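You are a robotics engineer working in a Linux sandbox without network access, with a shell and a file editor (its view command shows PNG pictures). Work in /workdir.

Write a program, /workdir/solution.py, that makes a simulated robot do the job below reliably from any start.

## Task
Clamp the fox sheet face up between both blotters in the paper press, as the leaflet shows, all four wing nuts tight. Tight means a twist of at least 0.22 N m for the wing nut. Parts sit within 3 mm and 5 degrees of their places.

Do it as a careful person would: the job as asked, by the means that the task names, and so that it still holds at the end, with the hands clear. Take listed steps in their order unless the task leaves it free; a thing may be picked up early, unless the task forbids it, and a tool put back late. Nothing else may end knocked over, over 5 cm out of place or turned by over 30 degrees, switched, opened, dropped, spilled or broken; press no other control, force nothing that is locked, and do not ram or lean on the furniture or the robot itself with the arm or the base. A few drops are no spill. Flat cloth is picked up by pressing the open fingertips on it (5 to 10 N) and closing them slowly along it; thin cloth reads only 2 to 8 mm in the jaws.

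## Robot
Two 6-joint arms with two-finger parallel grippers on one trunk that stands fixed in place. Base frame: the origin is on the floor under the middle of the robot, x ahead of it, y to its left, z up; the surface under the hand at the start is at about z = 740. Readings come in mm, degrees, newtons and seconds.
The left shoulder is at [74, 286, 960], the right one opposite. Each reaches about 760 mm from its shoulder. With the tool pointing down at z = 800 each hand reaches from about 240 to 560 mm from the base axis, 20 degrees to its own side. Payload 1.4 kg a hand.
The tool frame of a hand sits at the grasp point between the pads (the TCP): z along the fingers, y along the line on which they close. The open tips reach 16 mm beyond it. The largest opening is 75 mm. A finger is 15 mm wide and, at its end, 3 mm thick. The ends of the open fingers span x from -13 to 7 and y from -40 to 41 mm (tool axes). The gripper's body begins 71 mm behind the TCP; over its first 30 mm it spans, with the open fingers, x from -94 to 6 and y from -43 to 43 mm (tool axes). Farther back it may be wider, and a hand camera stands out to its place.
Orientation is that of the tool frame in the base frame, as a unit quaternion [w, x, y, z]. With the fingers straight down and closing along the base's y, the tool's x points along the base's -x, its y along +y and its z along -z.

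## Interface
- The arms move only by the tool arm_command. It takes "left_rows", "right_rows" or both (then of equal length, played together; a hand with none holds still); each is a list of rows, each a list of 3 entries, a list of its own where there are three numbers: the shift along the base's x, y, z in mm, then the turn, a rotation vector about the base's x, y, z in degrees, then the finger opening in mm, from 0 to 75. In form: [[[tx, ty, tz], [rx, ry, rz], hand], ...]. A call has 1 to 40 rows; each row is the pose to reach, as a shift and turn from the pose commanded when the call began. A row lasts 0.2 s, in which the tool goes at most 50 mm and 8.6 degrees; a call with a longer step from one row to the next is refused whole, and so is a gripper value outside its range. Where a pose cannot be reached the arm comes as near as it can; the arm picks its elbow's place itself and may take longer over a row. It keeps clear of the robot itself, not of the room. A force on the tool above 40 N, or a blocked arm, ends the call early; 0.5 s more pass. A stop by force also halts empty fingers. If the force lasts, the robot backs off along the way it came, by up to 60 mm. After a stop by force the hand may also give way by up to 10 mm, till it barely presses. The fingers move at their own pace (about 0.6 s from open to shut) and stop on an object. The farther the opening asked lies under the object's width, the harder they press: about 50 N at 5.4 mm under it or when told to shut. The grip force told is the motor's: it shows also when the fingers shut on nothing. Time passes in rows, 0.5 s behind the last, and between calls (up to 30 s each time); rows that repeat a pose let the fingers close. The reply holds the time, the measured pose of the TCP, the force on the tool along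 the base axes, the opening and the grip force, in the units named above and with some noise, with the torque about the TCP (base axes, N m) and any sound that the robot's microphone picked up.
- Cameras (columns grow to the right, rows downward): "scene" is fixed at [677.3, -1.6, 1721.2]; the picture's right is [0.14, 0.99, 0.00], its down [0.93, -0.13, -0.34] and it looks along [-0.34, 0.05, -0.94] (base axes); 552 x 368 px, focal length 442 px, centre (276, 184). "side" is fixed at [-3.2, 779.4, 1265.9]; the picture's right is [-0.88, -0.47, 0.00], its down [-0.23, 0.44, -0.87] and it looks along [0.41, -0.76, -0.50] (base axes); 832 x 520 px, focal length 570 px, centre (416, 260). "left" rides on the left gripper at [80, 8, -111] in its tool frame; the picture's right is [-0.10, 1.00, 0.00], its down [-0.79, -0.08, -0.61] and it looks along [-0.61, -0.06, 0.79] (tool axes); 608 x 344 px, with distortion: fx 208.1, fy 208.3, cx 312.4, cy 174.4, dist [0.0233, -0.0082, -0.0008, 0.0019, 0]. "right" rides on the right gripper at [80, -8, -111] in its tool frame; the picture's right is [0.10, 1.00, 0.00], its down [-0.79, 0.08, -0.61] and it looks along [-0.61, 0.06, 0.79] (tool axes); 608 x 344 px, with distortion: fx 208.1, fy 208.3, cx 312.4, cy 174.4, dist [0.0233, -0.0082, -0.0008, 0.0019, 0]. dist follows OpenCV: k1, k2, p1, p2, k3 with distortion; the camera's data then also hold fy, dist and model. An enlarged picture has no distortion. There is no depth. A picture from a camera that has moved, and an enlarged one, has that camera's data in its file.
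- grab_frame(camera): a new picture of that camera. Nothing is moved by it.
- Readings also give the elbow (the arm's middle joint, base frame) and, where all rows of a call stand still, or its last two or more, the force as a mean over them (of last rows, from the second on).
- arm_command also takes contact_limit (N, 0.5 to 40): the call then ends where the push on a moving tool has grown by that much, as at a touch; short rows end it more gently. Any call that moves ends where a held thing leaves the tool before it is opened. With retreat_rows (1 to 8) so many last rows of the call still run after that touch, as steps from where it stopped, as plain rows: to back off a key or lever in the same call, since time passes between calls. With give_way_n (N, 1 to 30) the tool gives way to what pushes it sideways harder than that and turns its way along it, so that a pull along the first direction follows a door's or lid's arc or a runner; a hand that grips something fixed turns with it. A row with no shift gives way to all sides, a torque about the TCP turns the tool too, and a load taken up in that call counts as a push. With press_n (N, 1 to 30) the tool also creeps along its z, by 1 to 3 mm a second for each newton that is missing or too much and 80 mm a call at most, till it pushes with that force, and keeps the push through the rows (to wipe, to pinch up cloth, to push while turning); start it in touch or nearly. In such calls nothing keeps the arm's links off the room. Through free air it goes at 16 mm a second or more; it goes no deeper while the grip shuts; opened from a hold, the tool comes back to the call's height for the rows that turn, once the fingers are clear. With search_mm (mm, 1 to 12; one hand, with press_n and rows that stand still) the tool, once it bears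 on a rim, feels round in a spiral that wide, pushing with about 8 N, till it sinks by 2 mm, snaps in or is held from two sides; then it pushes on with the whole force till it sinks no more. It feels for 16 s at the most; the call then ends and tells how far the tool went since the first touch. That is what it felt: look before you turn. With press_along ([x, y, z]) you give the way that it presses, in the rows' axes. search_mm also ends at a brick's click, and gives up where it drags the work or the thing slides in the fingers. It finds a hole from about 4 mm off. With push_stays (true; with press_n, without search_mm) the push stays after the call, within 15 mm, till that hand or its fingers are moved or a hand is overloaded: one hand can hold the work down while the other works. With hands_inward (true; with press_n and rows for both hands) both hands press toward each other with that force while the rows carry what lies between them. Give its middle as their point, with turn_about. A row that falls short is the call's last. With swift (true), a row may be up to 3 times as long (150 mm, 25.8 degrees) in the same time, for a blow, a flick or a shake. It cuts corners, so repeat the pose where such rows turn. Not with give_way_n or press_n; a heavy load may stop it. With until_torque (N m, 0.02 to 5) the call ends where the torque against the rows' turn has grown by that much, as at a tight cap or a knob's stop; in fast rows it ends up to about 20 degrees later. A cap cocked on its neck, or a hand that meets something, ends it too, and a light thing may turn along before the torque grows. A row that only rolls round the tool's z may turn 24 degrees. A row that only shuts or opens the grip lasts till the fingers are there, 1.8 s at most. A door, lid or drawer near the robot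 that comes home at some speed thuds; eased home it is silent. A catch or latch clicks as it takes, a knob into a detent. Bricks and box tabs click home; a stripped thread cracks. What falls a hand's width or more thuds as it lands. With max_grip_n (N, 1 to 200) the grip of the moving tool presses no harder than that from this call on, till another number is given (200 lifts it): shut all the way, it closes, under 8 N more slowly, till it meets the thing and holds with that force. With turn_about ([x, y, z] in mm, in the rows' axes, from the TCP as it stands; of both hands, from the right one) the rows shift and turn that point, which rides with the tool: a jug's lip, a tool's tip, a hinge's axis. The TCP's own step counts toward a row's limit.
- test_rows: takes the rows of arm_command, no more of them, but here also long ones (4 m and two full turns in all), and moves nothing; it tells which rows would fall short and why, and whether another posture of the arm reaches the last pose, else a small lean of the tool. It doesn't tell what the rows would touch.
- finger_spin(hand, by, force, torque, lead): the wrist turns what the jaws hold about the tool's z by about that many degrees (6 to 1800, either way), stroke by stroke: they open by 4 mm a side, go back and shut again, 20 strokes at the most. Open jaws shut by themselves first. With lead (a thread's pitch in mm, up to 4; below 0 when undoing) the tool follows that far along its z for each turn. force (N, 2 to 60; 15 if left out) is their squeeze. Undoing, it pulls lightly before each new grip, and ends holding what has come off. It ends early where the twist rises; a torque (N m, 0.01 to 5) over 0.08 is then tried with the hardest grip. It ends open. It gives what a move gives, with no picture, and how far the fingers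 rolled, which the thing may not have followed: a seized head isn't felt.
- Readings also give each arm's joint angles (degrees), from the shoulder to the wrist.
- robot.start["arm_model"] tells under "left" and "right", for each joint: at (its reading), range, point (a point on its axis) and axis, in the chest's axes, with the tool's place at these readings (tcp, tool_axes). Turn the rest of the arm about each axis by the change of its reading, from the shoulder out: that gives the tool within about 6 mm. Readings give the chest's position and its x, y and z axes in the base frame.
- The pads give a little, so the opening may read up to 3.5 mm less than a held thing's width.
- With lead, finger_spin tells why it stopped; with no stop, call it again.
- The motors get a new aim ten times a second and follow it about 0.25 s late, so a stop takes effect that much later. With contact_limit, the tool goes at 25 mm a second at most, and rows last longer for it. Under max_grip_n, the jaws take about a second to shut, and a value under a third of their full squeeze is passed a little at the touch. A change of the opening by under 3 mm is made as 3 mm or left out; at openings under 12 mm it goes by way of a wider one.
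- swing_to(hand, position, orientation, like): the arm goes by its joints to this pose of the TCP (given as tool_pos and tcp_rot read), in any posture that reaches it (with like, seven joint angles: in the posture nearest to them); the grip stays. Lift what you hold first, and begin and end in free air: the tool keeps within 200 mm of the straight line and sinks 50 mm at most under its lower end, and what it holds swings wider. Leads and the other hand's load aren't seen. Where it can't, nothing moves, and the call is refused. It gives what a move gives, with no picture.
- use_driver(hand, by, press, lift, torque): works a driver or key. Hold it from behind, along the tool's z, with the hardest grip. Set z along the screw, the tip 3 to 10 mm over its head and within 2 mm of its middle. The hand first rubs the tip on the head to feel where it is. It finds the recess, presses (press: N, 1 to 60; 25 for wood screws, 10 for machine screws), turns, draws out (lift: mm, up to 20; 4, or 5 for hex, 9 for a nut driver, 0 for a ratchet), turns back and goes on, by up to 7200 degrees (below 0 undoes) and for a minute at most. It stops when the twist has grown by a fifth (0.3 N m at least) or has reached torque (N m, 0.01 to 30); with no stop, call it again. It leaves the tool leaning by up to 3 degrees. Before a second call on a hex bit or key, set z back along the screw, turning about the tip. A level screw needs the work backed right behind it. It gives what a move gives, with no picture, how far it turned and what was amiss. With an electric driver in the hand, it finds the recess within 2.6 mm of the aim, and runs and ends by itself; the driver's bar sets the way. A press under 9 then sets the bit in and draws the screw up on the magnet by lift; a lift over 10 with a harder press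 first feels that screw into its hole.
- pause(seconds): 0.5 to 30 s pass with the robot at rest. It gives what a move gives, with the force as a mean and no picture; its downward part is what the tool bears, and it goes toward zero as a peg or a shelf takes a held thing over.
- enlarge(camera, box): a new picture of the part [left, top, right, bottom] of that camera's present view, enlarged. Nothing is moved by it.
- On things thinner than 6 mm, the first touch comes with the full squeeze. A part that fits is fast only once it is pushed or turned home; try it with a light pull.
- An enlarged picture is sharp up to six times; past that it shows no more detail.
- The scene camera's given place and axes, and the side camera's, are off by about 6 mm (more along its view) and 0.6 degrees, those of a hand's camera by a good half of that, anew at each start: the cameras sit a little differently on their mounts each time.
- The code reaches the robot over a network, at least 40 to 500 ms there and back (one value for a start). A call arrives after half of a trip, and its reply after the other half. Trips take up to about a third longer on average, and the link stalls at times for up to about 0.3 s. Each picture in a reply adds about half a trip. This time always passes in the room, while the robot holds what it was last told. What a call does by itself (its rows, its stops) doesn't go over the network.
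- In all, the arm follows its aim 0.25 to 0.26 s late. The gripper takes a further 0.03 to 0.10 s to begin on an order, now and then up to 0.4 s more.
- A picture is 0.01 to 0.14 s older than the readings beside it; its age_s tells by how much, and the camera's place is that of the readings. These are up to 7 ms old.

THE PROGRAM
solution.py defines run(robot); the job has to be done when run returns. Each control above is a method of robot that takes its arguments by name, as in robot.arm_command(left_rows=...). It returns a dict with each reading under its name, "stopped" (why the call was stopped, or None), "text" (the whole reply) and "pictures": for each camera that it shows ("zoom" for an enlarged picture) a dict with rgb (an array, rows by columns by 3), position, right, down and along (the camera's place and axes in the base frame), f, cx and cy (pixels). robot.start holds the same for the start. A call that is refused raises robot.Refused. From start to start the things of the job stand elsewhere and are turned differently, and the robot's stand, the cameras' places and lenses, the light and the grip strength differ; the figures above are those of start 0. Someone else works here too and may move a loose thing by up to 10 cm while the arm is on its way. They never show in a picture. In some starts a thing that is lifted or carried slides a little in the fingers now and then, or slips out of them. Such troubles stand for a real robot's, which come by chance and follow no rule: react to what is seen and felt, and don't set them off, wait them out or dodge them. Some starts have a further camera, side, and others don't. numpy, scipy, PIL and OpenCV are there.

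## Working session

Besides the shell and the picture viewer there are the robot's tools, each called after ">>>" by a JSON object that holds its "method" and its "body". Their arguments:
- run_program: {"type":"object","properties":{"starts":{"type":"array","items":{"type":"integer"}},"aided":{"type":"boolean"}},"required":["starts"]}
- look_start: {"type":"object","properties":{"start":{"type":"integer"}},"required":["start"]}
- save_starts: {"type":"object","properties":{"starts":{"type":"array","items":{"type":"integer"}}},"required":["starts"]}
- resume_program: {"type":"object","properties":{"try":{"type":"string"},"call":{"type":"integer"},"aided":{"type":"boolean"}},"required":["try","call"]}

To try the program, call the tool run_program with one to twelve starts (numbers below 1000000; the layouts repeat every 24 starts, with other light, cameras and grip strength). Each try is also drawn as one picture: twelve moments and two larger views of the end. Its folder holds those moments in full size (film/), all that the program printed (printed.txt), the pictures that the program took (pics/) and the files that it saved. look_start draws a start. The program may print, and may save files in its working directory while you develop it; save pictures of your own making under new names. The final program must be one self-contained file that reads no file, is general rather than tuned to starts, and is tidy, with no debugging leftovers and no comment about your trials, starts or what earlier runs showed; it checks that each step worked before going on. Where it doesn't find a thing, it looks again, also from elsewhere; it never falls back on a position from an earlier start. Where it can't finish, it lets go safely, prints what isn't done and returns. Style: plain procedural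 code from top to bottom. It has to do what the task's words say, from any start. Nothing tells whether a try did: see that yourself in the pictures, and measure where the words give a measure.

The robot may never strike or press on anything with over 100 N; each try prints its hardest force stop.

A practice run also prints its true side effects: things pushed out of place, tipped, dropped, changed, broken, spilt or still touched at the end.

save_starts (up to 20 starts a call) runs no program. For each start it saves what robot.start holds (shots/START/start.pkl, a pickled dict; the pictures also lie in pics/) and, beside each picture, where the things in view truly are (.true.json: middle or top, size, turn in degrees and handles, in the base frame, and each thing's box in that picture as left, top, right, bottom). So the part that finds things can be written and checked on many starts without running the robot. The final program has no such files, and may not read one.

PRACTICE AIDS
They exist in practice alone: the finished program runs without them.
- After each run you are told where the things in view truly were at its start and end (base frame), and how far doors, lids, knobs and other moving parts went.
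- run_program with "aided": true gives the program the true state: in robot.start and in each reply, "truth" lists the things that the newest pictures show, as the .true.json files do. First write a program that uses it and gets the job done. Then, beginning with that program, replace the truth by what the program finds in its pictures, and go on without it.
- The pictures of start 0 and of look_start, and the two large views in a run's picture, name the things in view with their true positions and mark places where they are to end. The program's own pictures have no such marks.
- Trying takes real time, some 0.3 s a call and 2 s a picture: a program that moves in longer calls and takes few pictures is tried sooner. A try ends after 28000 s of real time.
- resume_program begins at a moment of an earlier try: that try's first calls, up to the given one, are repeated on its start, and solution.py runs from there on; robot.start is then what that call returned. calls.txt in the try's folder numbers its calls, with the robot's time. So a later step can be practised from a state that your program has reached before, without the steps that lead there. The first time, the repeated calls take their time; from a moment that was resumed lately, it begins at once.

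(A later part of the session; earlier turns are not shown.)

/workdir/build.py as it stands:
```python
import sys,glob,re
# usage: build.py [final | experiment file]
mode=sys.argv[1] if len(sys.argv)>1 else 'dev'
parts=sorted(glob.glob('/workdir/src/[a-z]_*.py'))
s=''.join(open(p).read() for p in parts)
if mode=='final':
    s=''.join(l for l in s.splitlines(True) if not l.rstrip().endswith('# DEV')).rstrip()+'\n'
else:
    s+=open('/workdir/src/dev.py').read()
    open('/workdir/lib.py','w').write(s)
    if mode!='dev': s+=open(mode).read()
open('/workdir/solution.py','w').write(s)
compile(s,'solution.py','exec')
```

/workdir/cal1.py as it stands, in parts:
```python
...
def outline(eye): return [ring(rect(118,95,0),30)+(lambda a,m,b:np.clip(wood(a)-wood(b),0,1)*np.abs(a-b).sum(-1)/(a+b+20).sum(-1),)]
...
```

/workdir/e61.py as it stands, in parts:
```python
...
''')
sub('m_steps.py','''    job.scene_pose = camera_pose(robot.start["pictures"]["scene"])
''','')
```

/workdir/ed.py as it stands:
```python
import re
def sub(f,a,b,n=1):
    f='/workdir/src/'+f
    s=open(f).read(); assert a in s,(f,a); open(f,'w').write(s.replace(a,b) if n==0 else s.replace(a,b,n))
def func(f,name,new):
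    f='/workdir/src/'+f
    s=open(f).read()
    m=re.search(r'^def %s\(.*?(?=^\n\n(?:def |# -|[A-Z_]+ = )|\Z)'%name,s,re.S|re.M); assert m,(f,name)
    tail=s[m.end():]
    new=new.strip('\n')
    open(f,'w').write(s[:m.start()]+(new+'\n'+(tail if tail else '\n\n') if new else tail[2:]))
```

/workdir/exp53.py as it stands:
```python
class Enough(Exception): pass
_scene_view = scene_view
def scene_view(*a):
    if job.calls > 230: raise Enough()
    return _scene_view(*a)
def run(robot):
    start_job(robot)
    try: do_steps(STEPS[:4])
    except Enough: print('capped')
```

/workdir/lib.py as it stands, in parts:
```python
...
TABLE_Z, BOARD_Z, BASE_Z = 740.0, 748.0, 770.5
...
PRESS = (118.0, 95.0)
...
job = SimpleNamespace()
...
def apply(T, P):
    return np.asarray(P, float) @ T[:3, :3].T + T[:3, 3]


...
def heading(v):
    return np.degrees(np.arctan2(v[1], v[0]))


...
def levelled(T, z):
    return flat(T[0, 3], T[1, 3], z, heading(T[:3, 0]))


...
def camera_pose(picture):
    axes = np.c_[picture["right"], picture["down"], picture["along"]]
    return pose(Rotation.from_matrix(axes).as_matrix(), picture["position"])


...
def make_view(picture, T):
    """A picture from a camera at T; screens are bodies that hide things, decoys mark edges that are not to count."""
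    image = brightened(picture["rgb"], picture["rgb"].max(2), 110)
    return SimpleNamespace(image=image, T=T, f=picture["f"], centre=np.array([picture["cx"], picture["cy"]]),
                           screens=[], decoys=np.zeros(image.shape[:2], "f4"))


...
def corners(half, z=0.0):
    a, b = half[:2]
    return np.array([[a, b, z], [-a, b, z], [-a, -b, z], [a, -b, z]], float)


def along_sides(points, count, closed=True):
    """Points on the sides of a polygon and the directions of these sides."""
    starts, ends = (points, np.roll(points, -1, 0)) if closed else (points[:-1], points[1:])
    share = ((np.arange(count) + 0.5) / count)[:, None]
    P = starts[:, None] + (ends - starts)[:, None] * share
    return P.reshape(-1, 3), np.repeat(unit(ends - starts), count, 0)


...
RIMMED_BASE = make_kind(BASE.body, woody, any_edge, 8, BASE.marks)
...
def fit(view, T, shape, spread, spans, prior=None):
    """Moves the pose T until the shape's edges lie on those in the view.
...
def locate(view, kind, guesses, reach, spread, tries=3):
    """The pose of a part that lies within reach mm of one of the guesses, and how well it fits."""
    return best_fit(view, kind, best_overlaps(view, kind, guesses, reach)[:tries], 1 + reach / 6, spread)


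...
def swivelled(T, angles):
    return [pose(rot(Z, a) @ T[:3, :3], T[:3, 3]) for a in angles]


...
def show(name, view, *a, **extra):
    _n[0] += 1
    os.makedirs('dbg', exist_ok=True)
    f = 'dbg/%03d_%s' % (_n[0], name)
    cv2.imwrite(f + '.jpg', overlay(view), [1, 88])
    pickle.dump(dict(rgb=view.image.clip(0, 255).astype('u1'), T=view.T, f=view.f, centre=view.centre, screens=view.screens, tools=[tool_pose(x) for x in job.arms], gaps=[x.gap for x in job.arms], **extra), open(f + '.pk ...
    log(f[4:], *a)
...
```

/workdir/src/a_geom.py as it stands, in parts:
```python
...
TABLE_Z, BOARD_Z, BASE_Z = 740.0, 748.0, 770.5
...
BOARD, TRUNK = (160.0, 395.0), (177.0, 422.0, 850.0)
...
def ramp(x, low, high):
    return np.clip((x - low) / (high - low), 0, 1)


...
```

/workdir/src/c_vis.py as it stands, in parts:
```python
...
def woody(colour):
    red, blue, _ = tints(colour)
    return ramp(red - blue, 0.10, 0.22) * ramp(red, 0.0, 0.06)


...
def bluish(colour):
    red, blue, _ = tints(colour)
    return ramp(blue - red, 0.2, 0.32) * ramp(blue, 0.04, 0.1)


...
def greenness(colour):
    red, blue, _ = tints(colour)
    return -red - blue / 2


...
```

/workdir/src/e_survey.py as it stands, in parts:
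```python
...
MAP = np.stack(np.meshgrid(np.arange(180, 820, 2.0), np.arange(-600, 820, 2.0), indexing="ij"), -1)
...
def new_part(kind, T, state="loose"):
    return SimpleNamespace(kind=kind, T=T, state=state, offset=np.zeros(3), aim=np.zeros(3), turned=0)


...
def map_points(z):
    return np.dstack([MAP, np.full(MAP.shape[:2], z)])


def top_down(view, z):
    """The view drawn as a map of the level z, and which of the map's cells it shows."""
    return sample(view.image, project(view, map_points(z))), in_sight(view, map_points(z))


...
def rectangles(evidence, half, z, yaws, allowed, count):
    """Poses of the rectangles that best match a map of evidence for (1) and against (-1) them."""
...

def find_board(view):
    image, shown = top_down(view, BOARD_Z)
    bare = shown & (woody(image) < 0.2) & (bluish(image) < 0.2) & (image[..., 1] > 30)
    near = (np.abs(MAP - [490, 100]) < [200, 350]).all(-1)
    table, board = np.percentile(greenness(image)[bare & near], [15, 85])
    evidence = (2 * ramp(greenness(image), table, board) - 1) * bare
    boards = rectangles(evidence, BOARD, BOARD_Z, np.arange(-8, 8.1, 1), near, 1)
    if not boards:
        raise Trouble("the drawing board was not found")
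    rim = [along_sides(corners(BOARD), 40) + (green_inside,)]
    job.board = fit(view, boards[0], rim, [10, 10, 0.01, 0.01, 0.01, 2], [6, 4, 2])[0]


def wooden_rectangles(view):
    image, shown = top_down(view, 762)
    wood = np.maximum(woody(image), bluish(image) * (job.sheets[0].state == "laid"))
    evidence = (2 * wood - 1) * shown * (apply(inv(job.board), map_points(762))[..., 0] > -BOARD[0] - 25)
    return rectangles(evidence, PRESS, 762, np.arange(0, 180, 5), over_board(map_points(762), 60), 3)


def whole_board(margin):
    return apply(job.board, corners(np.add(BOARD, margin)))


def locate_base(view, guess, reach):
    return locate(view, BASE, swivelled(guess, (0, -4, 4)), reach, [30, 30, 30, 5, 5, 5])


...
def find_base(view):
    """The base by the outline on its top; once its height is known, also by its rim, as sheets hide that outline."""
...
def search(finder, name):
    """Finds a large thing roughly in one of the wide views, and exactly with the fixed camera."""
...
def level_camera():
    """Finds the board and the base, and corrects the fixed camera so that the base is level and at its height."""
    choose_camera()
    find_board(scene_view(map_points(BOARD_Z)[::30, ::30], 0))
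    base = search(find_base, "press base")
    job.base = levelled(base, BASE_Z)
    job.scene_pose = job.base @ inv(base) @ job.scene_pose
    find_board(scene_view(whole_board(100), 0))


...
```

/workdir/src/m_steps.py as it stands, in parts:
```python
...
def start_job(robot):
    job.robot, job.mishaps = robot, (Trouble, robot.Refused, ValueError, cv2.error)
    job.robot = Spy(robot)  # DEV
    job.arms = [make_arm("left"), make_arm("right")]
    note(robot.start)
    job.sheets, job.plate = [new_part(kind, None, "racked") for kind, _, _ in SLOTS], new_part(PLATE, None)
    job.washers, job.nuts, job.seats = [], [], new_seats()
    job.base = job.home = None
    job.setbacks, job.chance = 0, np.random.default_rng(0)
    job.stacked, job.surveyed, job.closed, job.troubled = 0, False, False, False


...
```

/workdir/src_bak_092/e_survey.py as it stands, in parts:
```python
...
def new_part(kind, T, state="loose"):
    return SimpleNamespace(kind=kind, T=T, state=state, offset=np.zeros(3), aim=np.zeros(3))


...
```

View /workdir/pics/m.png

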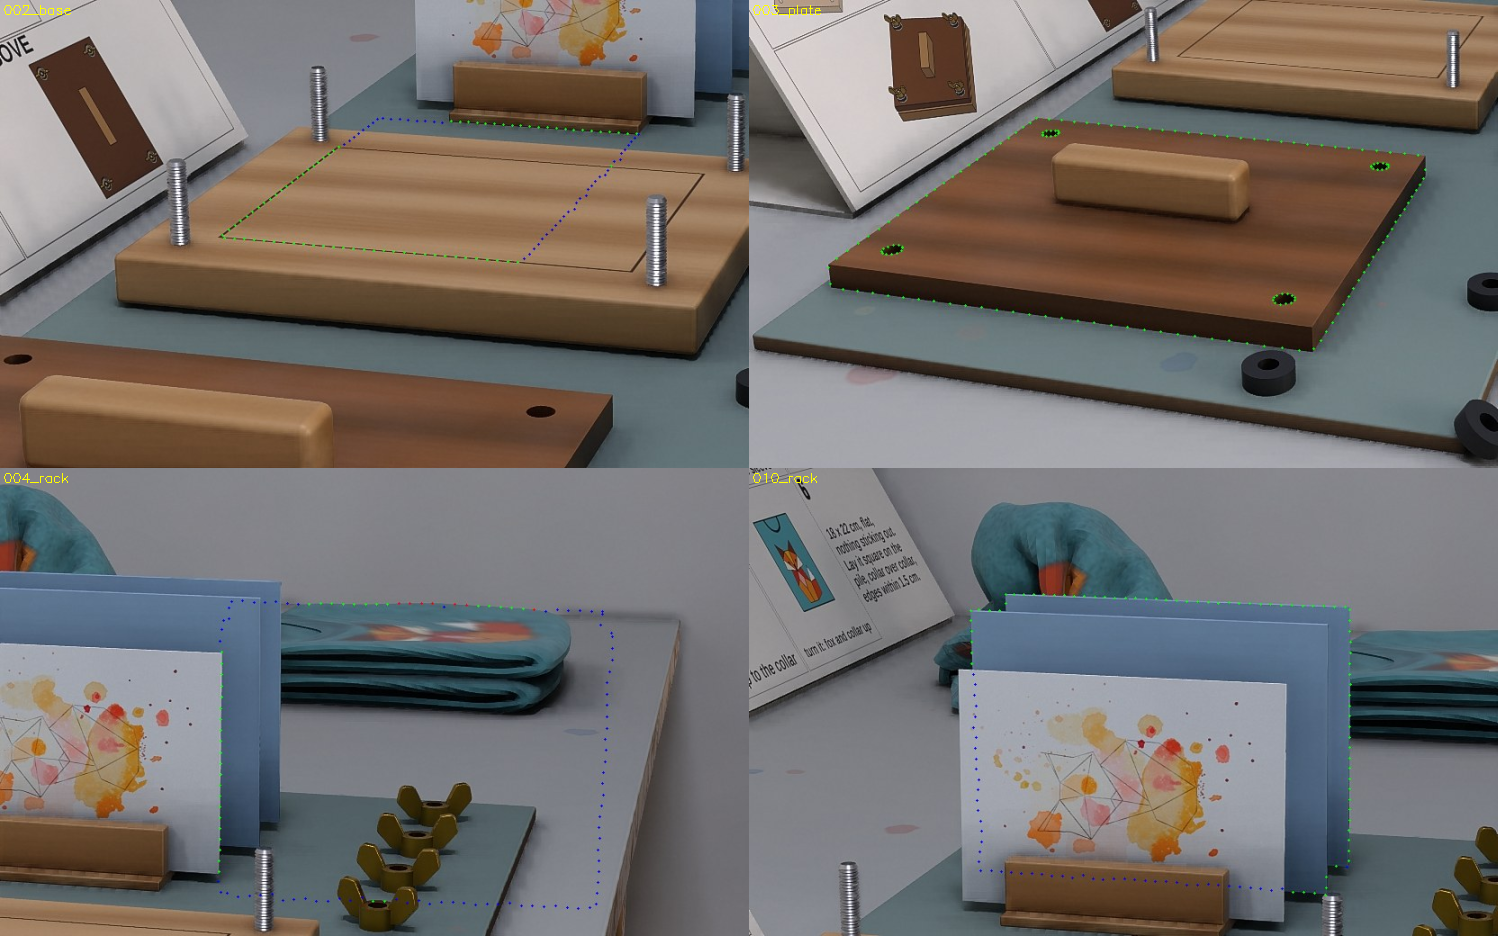

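```bash
cd /workdir; grep -n "locate_base" src/*.py; cat > e62.py <<'E'
from ed import *
func('e_survey.py','find_base','''def find_base(view):
    """The base by the outline on its top; once its height is known, also by its rim, as sheets hide that outline."""
    for T in wooden_rectangles(view):
        best = (None, 0.6)
        for guess in swivelled(levelled(T, BASE_Z), (0, 90)):
            if best[1] < 0.8:
                close = scene_view(apply(guess, corners(PRESS)), 35)
                if job.base is None:
                    base, found = locate_base(close, guess, 30)
                else:
                    spread = [30, 30, 0.02, 0.02, 0.02, 5]
                    base, found = locate(close, RIMMED_BASE, swivelled(guess, (0, -4, 4)), 30, spread)
                show("base", close, T[:3, 3], found)  # DEV
                best = (base, found) if found > best[1] else best
        if best[0] is not None:
            return best[0]
    return None
''')
E
python3 e62.py; python3 build.py exp53.py
```

```text
src/e_survey.py:110:def locate_base(view, guess, reach):
src/e_survey.py:128:            base, found = locate_base(close, T, 30)
src/f_cal.py:58:        seen, found = locate_base(view, job.base, 55)
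```

>>> {"method": "run_program", "body": {"starts": [177]}}

```text
start 177: the program ran to its end; ended at 229 s after 231 calls; force stops 0; side effects: press blotter1 is still touched; picture: runs/095_start177/film.png
truly, at the start (base frame, mm): press base middle [508.0, 100.0, 776.0], turned -90.0 degrees; blotter middle [533.0, -158.0, 815.0], turned 90.0 degrees; fox sheet middle [533.0, -111.0, 805.0], turned -90.0 degrees; blotter middle [533.0, -208.0, 815.0], turned 90.0 degrees; press plate middle [523.0, 355.0, 767.0], turned -90.0 degrees; spacer washer middle [341.0, 387.0, 752.0], turned 169.0 degrees; spacer washer middle [358.0, 223.0, 752.0], turned 139.0 degrees; spacer washer middle [415.0, 476.0, 752.0], turned 172.0 degrees; spacer washer middle [322.0, 489.0, 749.0], turned 23.0 degrees; wing nut middle [376.0, -60.0, 758.0], turned 160.0 degrees; wing nut middle [376.0, -122.0, 758.0], turned 175.0 degrees; wing nut middle [376.0, -184.0, 758.0], turned -170.0 degrees; wing nut middle [376.0, -246.0, 758.0], turned -155.0 degrees; press drawing board middle [488.0, 100.0, 744.0], turned -90.0 degrees; sheet holder middle [533.0, -160.0, 762.0], turned -90.0 degrees
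truly, at the end (base frame, mm): press base middle [508.0, 100.0, 776.0], turned -90.0 degrees; blotter middle [65.0, -584.0, 1001.0], turned -61.0 degrees; fox sheet middle [561.0, -321.0, 803.0], turned -87.0 degrees; blotter middle [462.0, -319.0, 813.0], turned -66.0 degrees; press plate middle [523.0, 355.0, 767.0], turned -90.0 degrees; spacer washer middle [341.0, 387.0, 752.0], turned 169.0 degrees; spacer washer middle [358.0, 223.0, 752.0], turned 139.0 degrees; spacer washer middle [415.0, 476.0, 752.0], turned 172.0 degrees; spacer washer middle [322.0, 489.0, 749.0], turned 23.0 degrees; wing nut middle [376.0, -60.0, 758.0], turned 160.0 degrees; wing nut middle [376.0, -122.0, 758.0], turned 175.0 degrees; wing nut middle [376.0, -184.0, 758.0], turned -170.0 degrees; wing nut middle [376.0, -246.0, 758.0], turned -155.0 degrees
capped
```

```bash
cd /workdir; cp final_092.py solution.py; grep -v "regain\|settle gave\|tips\|_small" runs/095_start177/log.txt | cut -c1-150 | head -90
```

```text
[9 #7] 001_base [522. 370. 762.] 0.07
[9 #8] 002_base [522. 370. 762.] 0.34
[9 #9] 003_base [544. 106. 762.] 0.62
[9 #10] 004_base [544. 106. 762.] 0.00
[9 #13] 005_plate [528. 366. 762.] 1.00
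[9 #15] 006_rack [370.58 -58.12 748.29] 8.84 0.29
[9 #16] 007_rack [ 510.69 -122.96  746.64] 8.12 0.23
[9 #18] 008_rack [370.59 -58.23 748.28] 8.96 0.28
[9 #19] 009_rack [ 510.7  -121.43  746.64] 5.69 0.21
[22 #25] 010_rack [320.24 144.93 748.79] -20.45 0.13
[22 #26] 011_rack [612.8  431.75 748.3 ] 8.28 0.06
[32 #32] 012_rack [ 540.4  -154.03  741.43] 0.75 0.54
[44 #46] 021_cal 0.55
[44 #46] cal left 1 1 [ -1.02  -0.04  -0.3    0.81   2.38  -0.9    0.    -0.    -0.01   0.     0.01  -0.     8.57 -24.47   7.95  -0.23  -0.58  -1.4   
[50 #50] 022_cal 0.53
[54 #54] 023_cal 0.61
[59 #58] 024_cal 0.68
[64 #62] 025_cal 0.79
[64 #62] cal left 5 5 [ -2.04  -2.5    1.91  -0.9    1.8    0.47  -0.     0.21   0.62   1.49   0.11   0.     9.08 -15.83  11.06  -0.82  -0.26  -1.87  
[78 #68] 026_cal 0.47
[81 #72] 027_cal 0.56
[81 #72] cal right 1 2 [  0.41  -0.57  -0.95  -1.32  -2.35  -1.03  -0.    -0.02  -0.04  -0.03  -0.    -0.   -29.99   6.17   7.27  -0.02  -2.19   2.06 
[86 #76] 028_cal 0.72
[92 #80] 029_cal 0.70
[95 #84] 030_cal 0.67
[95 #84] cal right 4 5 [  0.22  -1.06   1.26  -6.75  -3.17  -0.97  -0.     0.21   0.22   2.5    0.52  -0.   -21.06   9.9   19.2   -1.09  -2.49   1.24 
[95 #84] snapshot cal
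[95 #84] aim [0.75 0.5  0.  ]
[103 #87] 031_sheet [ 8.43 -7.31  2.64 -0.03 -0.27 -2.12] 0.75
[113 #96] gap 1.10 2.00
[115 #97] PLAN right 36 [-0.41 -0.91  0.01]
[121 #100] 032_held [-5.17  3.13 -0.   -0.1  -1.25 -1.26] 0.88
[121 #100] TROUBLE stack_sheets Trouble('the hand cannot lay the sheet as it holds it') 
[121 #100] snapshot trouble100
[135 #110] 033_base [530. 366. 762.] 0.24
[135 #111] 034_base [530. 366. 762.] 0.27
[135 #112] 035_base [546. 110. 762.] 0.46
[135 #113] 036_base [546. 110. 762.] 0.57
[135 #114] 037_base [458. 232. 762.] 0.11
[135 #115] 038_base [458. 232. 762.] 0.14
[135 #117] 039_base [530. 366. 762.] 0.24
[135 #118] 040_base [530. 366. 762.] 0.28
[135 #119] 041_base [546. 110. 762.] 0.47
[135 #120] 042_base [546. 110. 762.] 0.58
[135 #121] 043_base [458. 232. 762.] 0.09
[135 #122] 044_base [458. 232. 762.] 0.14
[148 #128] 045_base [486.  70. 762.] 0.14
[148 #129] 046_base [486.  70. 762.] 0.53
[148 #130] 047_base [528. 332. 762.] 0.22
[148 #131] 048_base [528. 332. 762.] 0.22
[148 #132] 049_base [618.  -2. 762.] 0.09
[148 #133] 050_base [618.  -2. 762.] 0.13
[160 #139] 051_base [508.  78. 762.] 0.56
[160 #140] 052_base [508.  78. 762.] 0.32
[160 #141] 053_base [504. 318. 762.] 0.23
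[160 #142] 054_base [504. 318. 762.] 0.21
[160 #143] 055_base [658.  78. 762.] 0.16
[160 #144] 056_base [658.  78. 762.] 0.10
[160 #144] TROUBLE stack_sheets Trouble('the press base was not found') 
[160 #144] snapshot trouble144
[170 #154] 057_base [528. 366. 762.] 0.23
[170 #155] 058_base [528. 366. 762.] 0.30
[170 #156] 059_base [546. 110. 762.] 0.46
[170 #157] 060_base [546. 110. 762.] 0.58
[170 #158] 061_base [458. 232. 762.] 0.09
[170 #159] 062_base [458. 232. 762.] 0.12
[170 #161] 063_base [530. 366. 762.] 0.24
[170 #162] 064_base [530. 366. 762.] 0.28
[170 #163] 065_base [546. 110. 762.] 0.46
[170 #164] 066_base [546. 110. 762.] 0.58
[170 #165] 067_base [458. 232. 762.] 0.08
[170 #166] 068_base [458. 232. 762.] 0.14
[183 #172] 069_base [486.  68. 762.] 0.14
[183 #173] 070_base [486.  68. 762.] 0.52
[183 #174] 071_base [530. 332. 762.] 0.21
[183 #175] 072_base [530. 332. 762.] 0.22
[183 #176] 073_base [620.   0. 762.] 0.08
[183 #177] 074_base [620.   0. 762.] 0.16
[194 #183] 075_base [508.  80. 762.] 0.57
[194 #184] 076_base [508.  80. 762.] 0.43
[194 #185] 077_base [504. 320. 762.] 0.22
[194 #186] 078_base [504. 320. 762.] 0.21
[194 #187] 079_base [658.  80. 762.] 0.17
[194 #188] 080_base [658.  80. 762.] 0.12
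[194 #188] TROUBLE stack_sheets Trouble('the press base was not found') 
[194 #188] snapshot trouble188
[204 #198] 081_base [530. 366. 762.] 0.24
[204 #199] 082_base [530. 366. 762.] 0.28
[204 #200] 083_base [546. 110. 762.] 0.46
[204 #201] 084_base [546. 110. 762.] 0.57
```

```bash
cd /workdir; cp src/k_nuts.py /tmp/k_nuts_new.py; cp src_bak_092/*.py src/; cp /tmp/k_nuts_new.py src/k_nuts.py; cat > e63.py <<'E'
from ed import *
sub('e_survey.py','aim=np.zeros(3))','aim=np.zeros(3), turned=0)')
func('e_survey.py','find_board','''def find_board(view):
    image, shown = top_down(view, BOARD_Z)
    bare = shown & (woody(image) < 0.2) & (bluish(image) < 0.2) & (image[..., 1] > 30)
    near = (np.abs(MAP - [490, 100]) < [200, 350]).all(-1)
    if not (bare & near).any():
        return None
    table, board = np.percentile(greenness(image)[bare & near], [15, 85])
    evidence = (2 * ramp(greenness(image), table, max(board, table + 0.01)) - 1) * bare
    rim = [along_sides(corners(BOARD), 40) + (green_inside,)]
    for T in rectangles(evidence, BOARD, BOARD_Z, np.arange(-8, 8.1, 1), near, 1):
        return fit(view, T, rim, [10, 10, 0.01, 0.01, 0.01, 2], [6, 4, 2])[0]
    return None
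''')
func('e_survey.py','whole_board','''def whole_board(margin):
    """Points that span the board or, until that is found, all the room in front of the robot."""
    return map_points(BOARD_Z)[::30, ::30] if job.board is None else apply(job.board, corners(np.add(BOARD, margin)))
''')
sub('e_survey.py','''    find_board(scene_view(map_points(BOARD_Z)[::30, ::30], 0))
''','''    job.board = search(find_board, "drawing board")
''')
sub('e_survey.py','''    find_board(scene_view(whole_board(100), 0))
''','''    job.board = search(find_board, "drawing board")
''')
sub('m_steps.py','job.base = job.home = None','job.board = job.base = job.home = None')
E
python3 e63.py; diff -r src_bak_092 src | grep -v pycache; grep -n "job.board" src/b_arm.py src/a_geom.py src/c_vis.py; grep -n "def park" -A22 src/b_arm.py; grep -n "def ramp" -A3 src/a_geom.py; grep -n "SimpleNamespace(kind\|\.turned" src/*.py
```

```text
diff -r src_bak_092/e_survey.py src/e_survey.py
9c9
<     return SimpleNamespace(kind=kind, T=T, state=state, offset=np.zeros(3), aim=np.zeros(3))
---
>     return SimpleNamespace(kind=kind, T=T, state=state, offset=np.zeros(3), aim=np.zeros(3), turned=0)
89a90,91
>     if not (bare & near).any():
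>         return None
91,94c93
<     evidence = (2 * ramp(greenness(image), table, board) - 1) * bare
<     boards = rectangles(evidence, BOARD, BOARD_Z, np.arange(-8, 8.1, 1), near, 1)
<     if not boards:
<         raise Trouble("the drawing board was not found")
---
>     evidence = (2 * ramp(greenness(image), table, max(board, table + 0.01)) - 1) * bare
96c95,97
<     job.board = fit(view, boards[0], rim, [10, 10, 0.01, 0.01, 0.01, 2], [6, 4, 2])[0]
---
>     for T in rectangles(evidence, BOARD, BOARD_Z, np.arange(-8, 8.1, 1), near, 1):
>         return fit(view, T, rim, [10, 10, 0.01, 0.01, 0.01, 2], [6, 4, 2])[0]
>     return None
107c108,109
<     return apply(job.board, corners(np.add(BOARD, margin)))
---
>     """Points that span the board or, until that is found, all the room in front of the robot."""
>     return map_points(BOARD_Z)[::30, ::30] if job.board is None else apply(job.board, corners(np.add(BOARD, margin)))
347c349
<     find_board(scene_view(map_points(BOARD_Z)[::30, ::30], 0))
---
>     job.board = search(find_board, "drawing board")
351c353
<     find_board(scene_view(whole_board(100), 0))
---
>     job.board = search(find_board, "drawing board")
diff -r src_bak_092/k_nuts.py src/k_nuts.py
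5a6,7
> # A started nut is close over its washer after about so many degrees; from there on it is seen after each half turn.
> FREE_RUN = 1620
179c181
<     for _ in range(5):
---
>     for _ in range(8):
181c183
<         degrees = (gap - SLACK) / PITCH * 360
---
>         degrees = min((gap - SLACK) / PITCH * 360, np.clip(FREE_RUN - seat.nut.turned, 180, 1260))
185c187,188
<         turn_nut(arm, foot + gap * Z, wings, min(degrees, 1260), 0.2, 25)
---
>         seat.nut.turned += degrees
>         turn_nut(arm, foot + gap * Z, wings, degrees, 0.2, 25)
diff -r src_bak_092/m_steps.py src/m_steps.py
240c240
<     job.base = job.home = None
---
>     job.board = job.base = job.home = None
400:def park(arm):
401-    """Folds the arm away to its own side, out of the fixed camera's view of the board."""
402-    goal = np.array([85 * arm.side, -5, 5, -20, 0, 0.0])
403-    if np.abs(goal - arm.q).max() > 5:
404-        travel_joints(arm, goal)
405-
406-
115:def ramp(x, low, high):
116-    return np.clip((x - low) / (high - low), 0, 1)
117-
118-
src/e_survey.py:9:    return SimpleNamespace(kind=kind, T=T, state=state, offset=np.zeros(3), aim=np.zeros(3), turned=0)
src/k_nuts.py:183:        degrees = min((gap - SLACK) / PITCH * 360, np.clip(FREE_RUN - seat.nut.turned, 180, 1260))
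src/k_nuts.py:187:        seat.nut.turned += degrees
src/l_moving.py:219:            laid = SimpleNamespace(kind=part.kind, T=T @ hold)
```

```bash
cd /workdir; python3 build.py >/dev/null; cat > t96.py <<'E'
from off import *
import lib
from PIL import Image
def view_of(p):
    d=json.load(open(p+'.json'));d['rgb']=np.array(Image.open(p+'.png').convert('RGB'))
    return make_view(d,camera_pose(d))
job.board=None
for p in sorted(glob.glob('runs/092_*/pics/006_zoom.json'))+['runs/092_start177/pics/000_left.json','runs/092_start177/pics/000_right.json']:
    T=find_board(view_of(p[:-5])); print(p,None if T is None else (T[:2,3].round(),round(heading(T[:3,0]),1)))
E
python3 t96.py; python3 build.py final; python3 lint.py 1; cp solution.py final_096.py; cp -r src src_bak_096; wc -l solution.py; grep -c "DEV" solution.py
```

```text
runs/092_start176/pics/006_zoom.json (array([533., 199.]), np.float64(0.1))
runs/092_start177/pics/006_zoom.json None
runs/092_start178/pics/006_zoom.json (array([538., 207.]), np.float64(-0.1))
runs/092_start179/pics/006_zoom.json (array([431.,  -8.]), np.float64(0.2))
runs/092_start180/pics/006_zoom.json (array([418., 184.]), np.float64(0.9))
runs/092_start181/pics/006_zoom.json (array([435.,  86.]), np.float64(-0.2))
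runs/092_start182/pics/006_zoom.json (array([482.,   8.]), np.float64(-0.1))
runs/092_start184/pics/006_zoom.json (array([433.,  60.]), np.float64(-0.2))
runs/092_start185/pics/006_zoom.json (array([488., 101.]), np.float64(0.4))
runs/092_start186/pics/006_zoom.json (array([493., 133.]), np.float64(0.4))
runs/092_start187/pics/006_zoom.json (array([441.,  41.]), np.float64(0.5))
runs/092_start207/pics/006_zoom.json (array([492.,  42.]), np.float64(0.4))
runs/092_start177/pics/000_left.json (array([481.,  85.]), np.float64(0.7))
runs/092_start177/pics/000_right.json (array([463.,  99.]), np.float64(0.2))
unused top: ['run']
dups []
undefined: []
attrs never read set()
3100 lines; >120: 0
3100 solution.py
0
```

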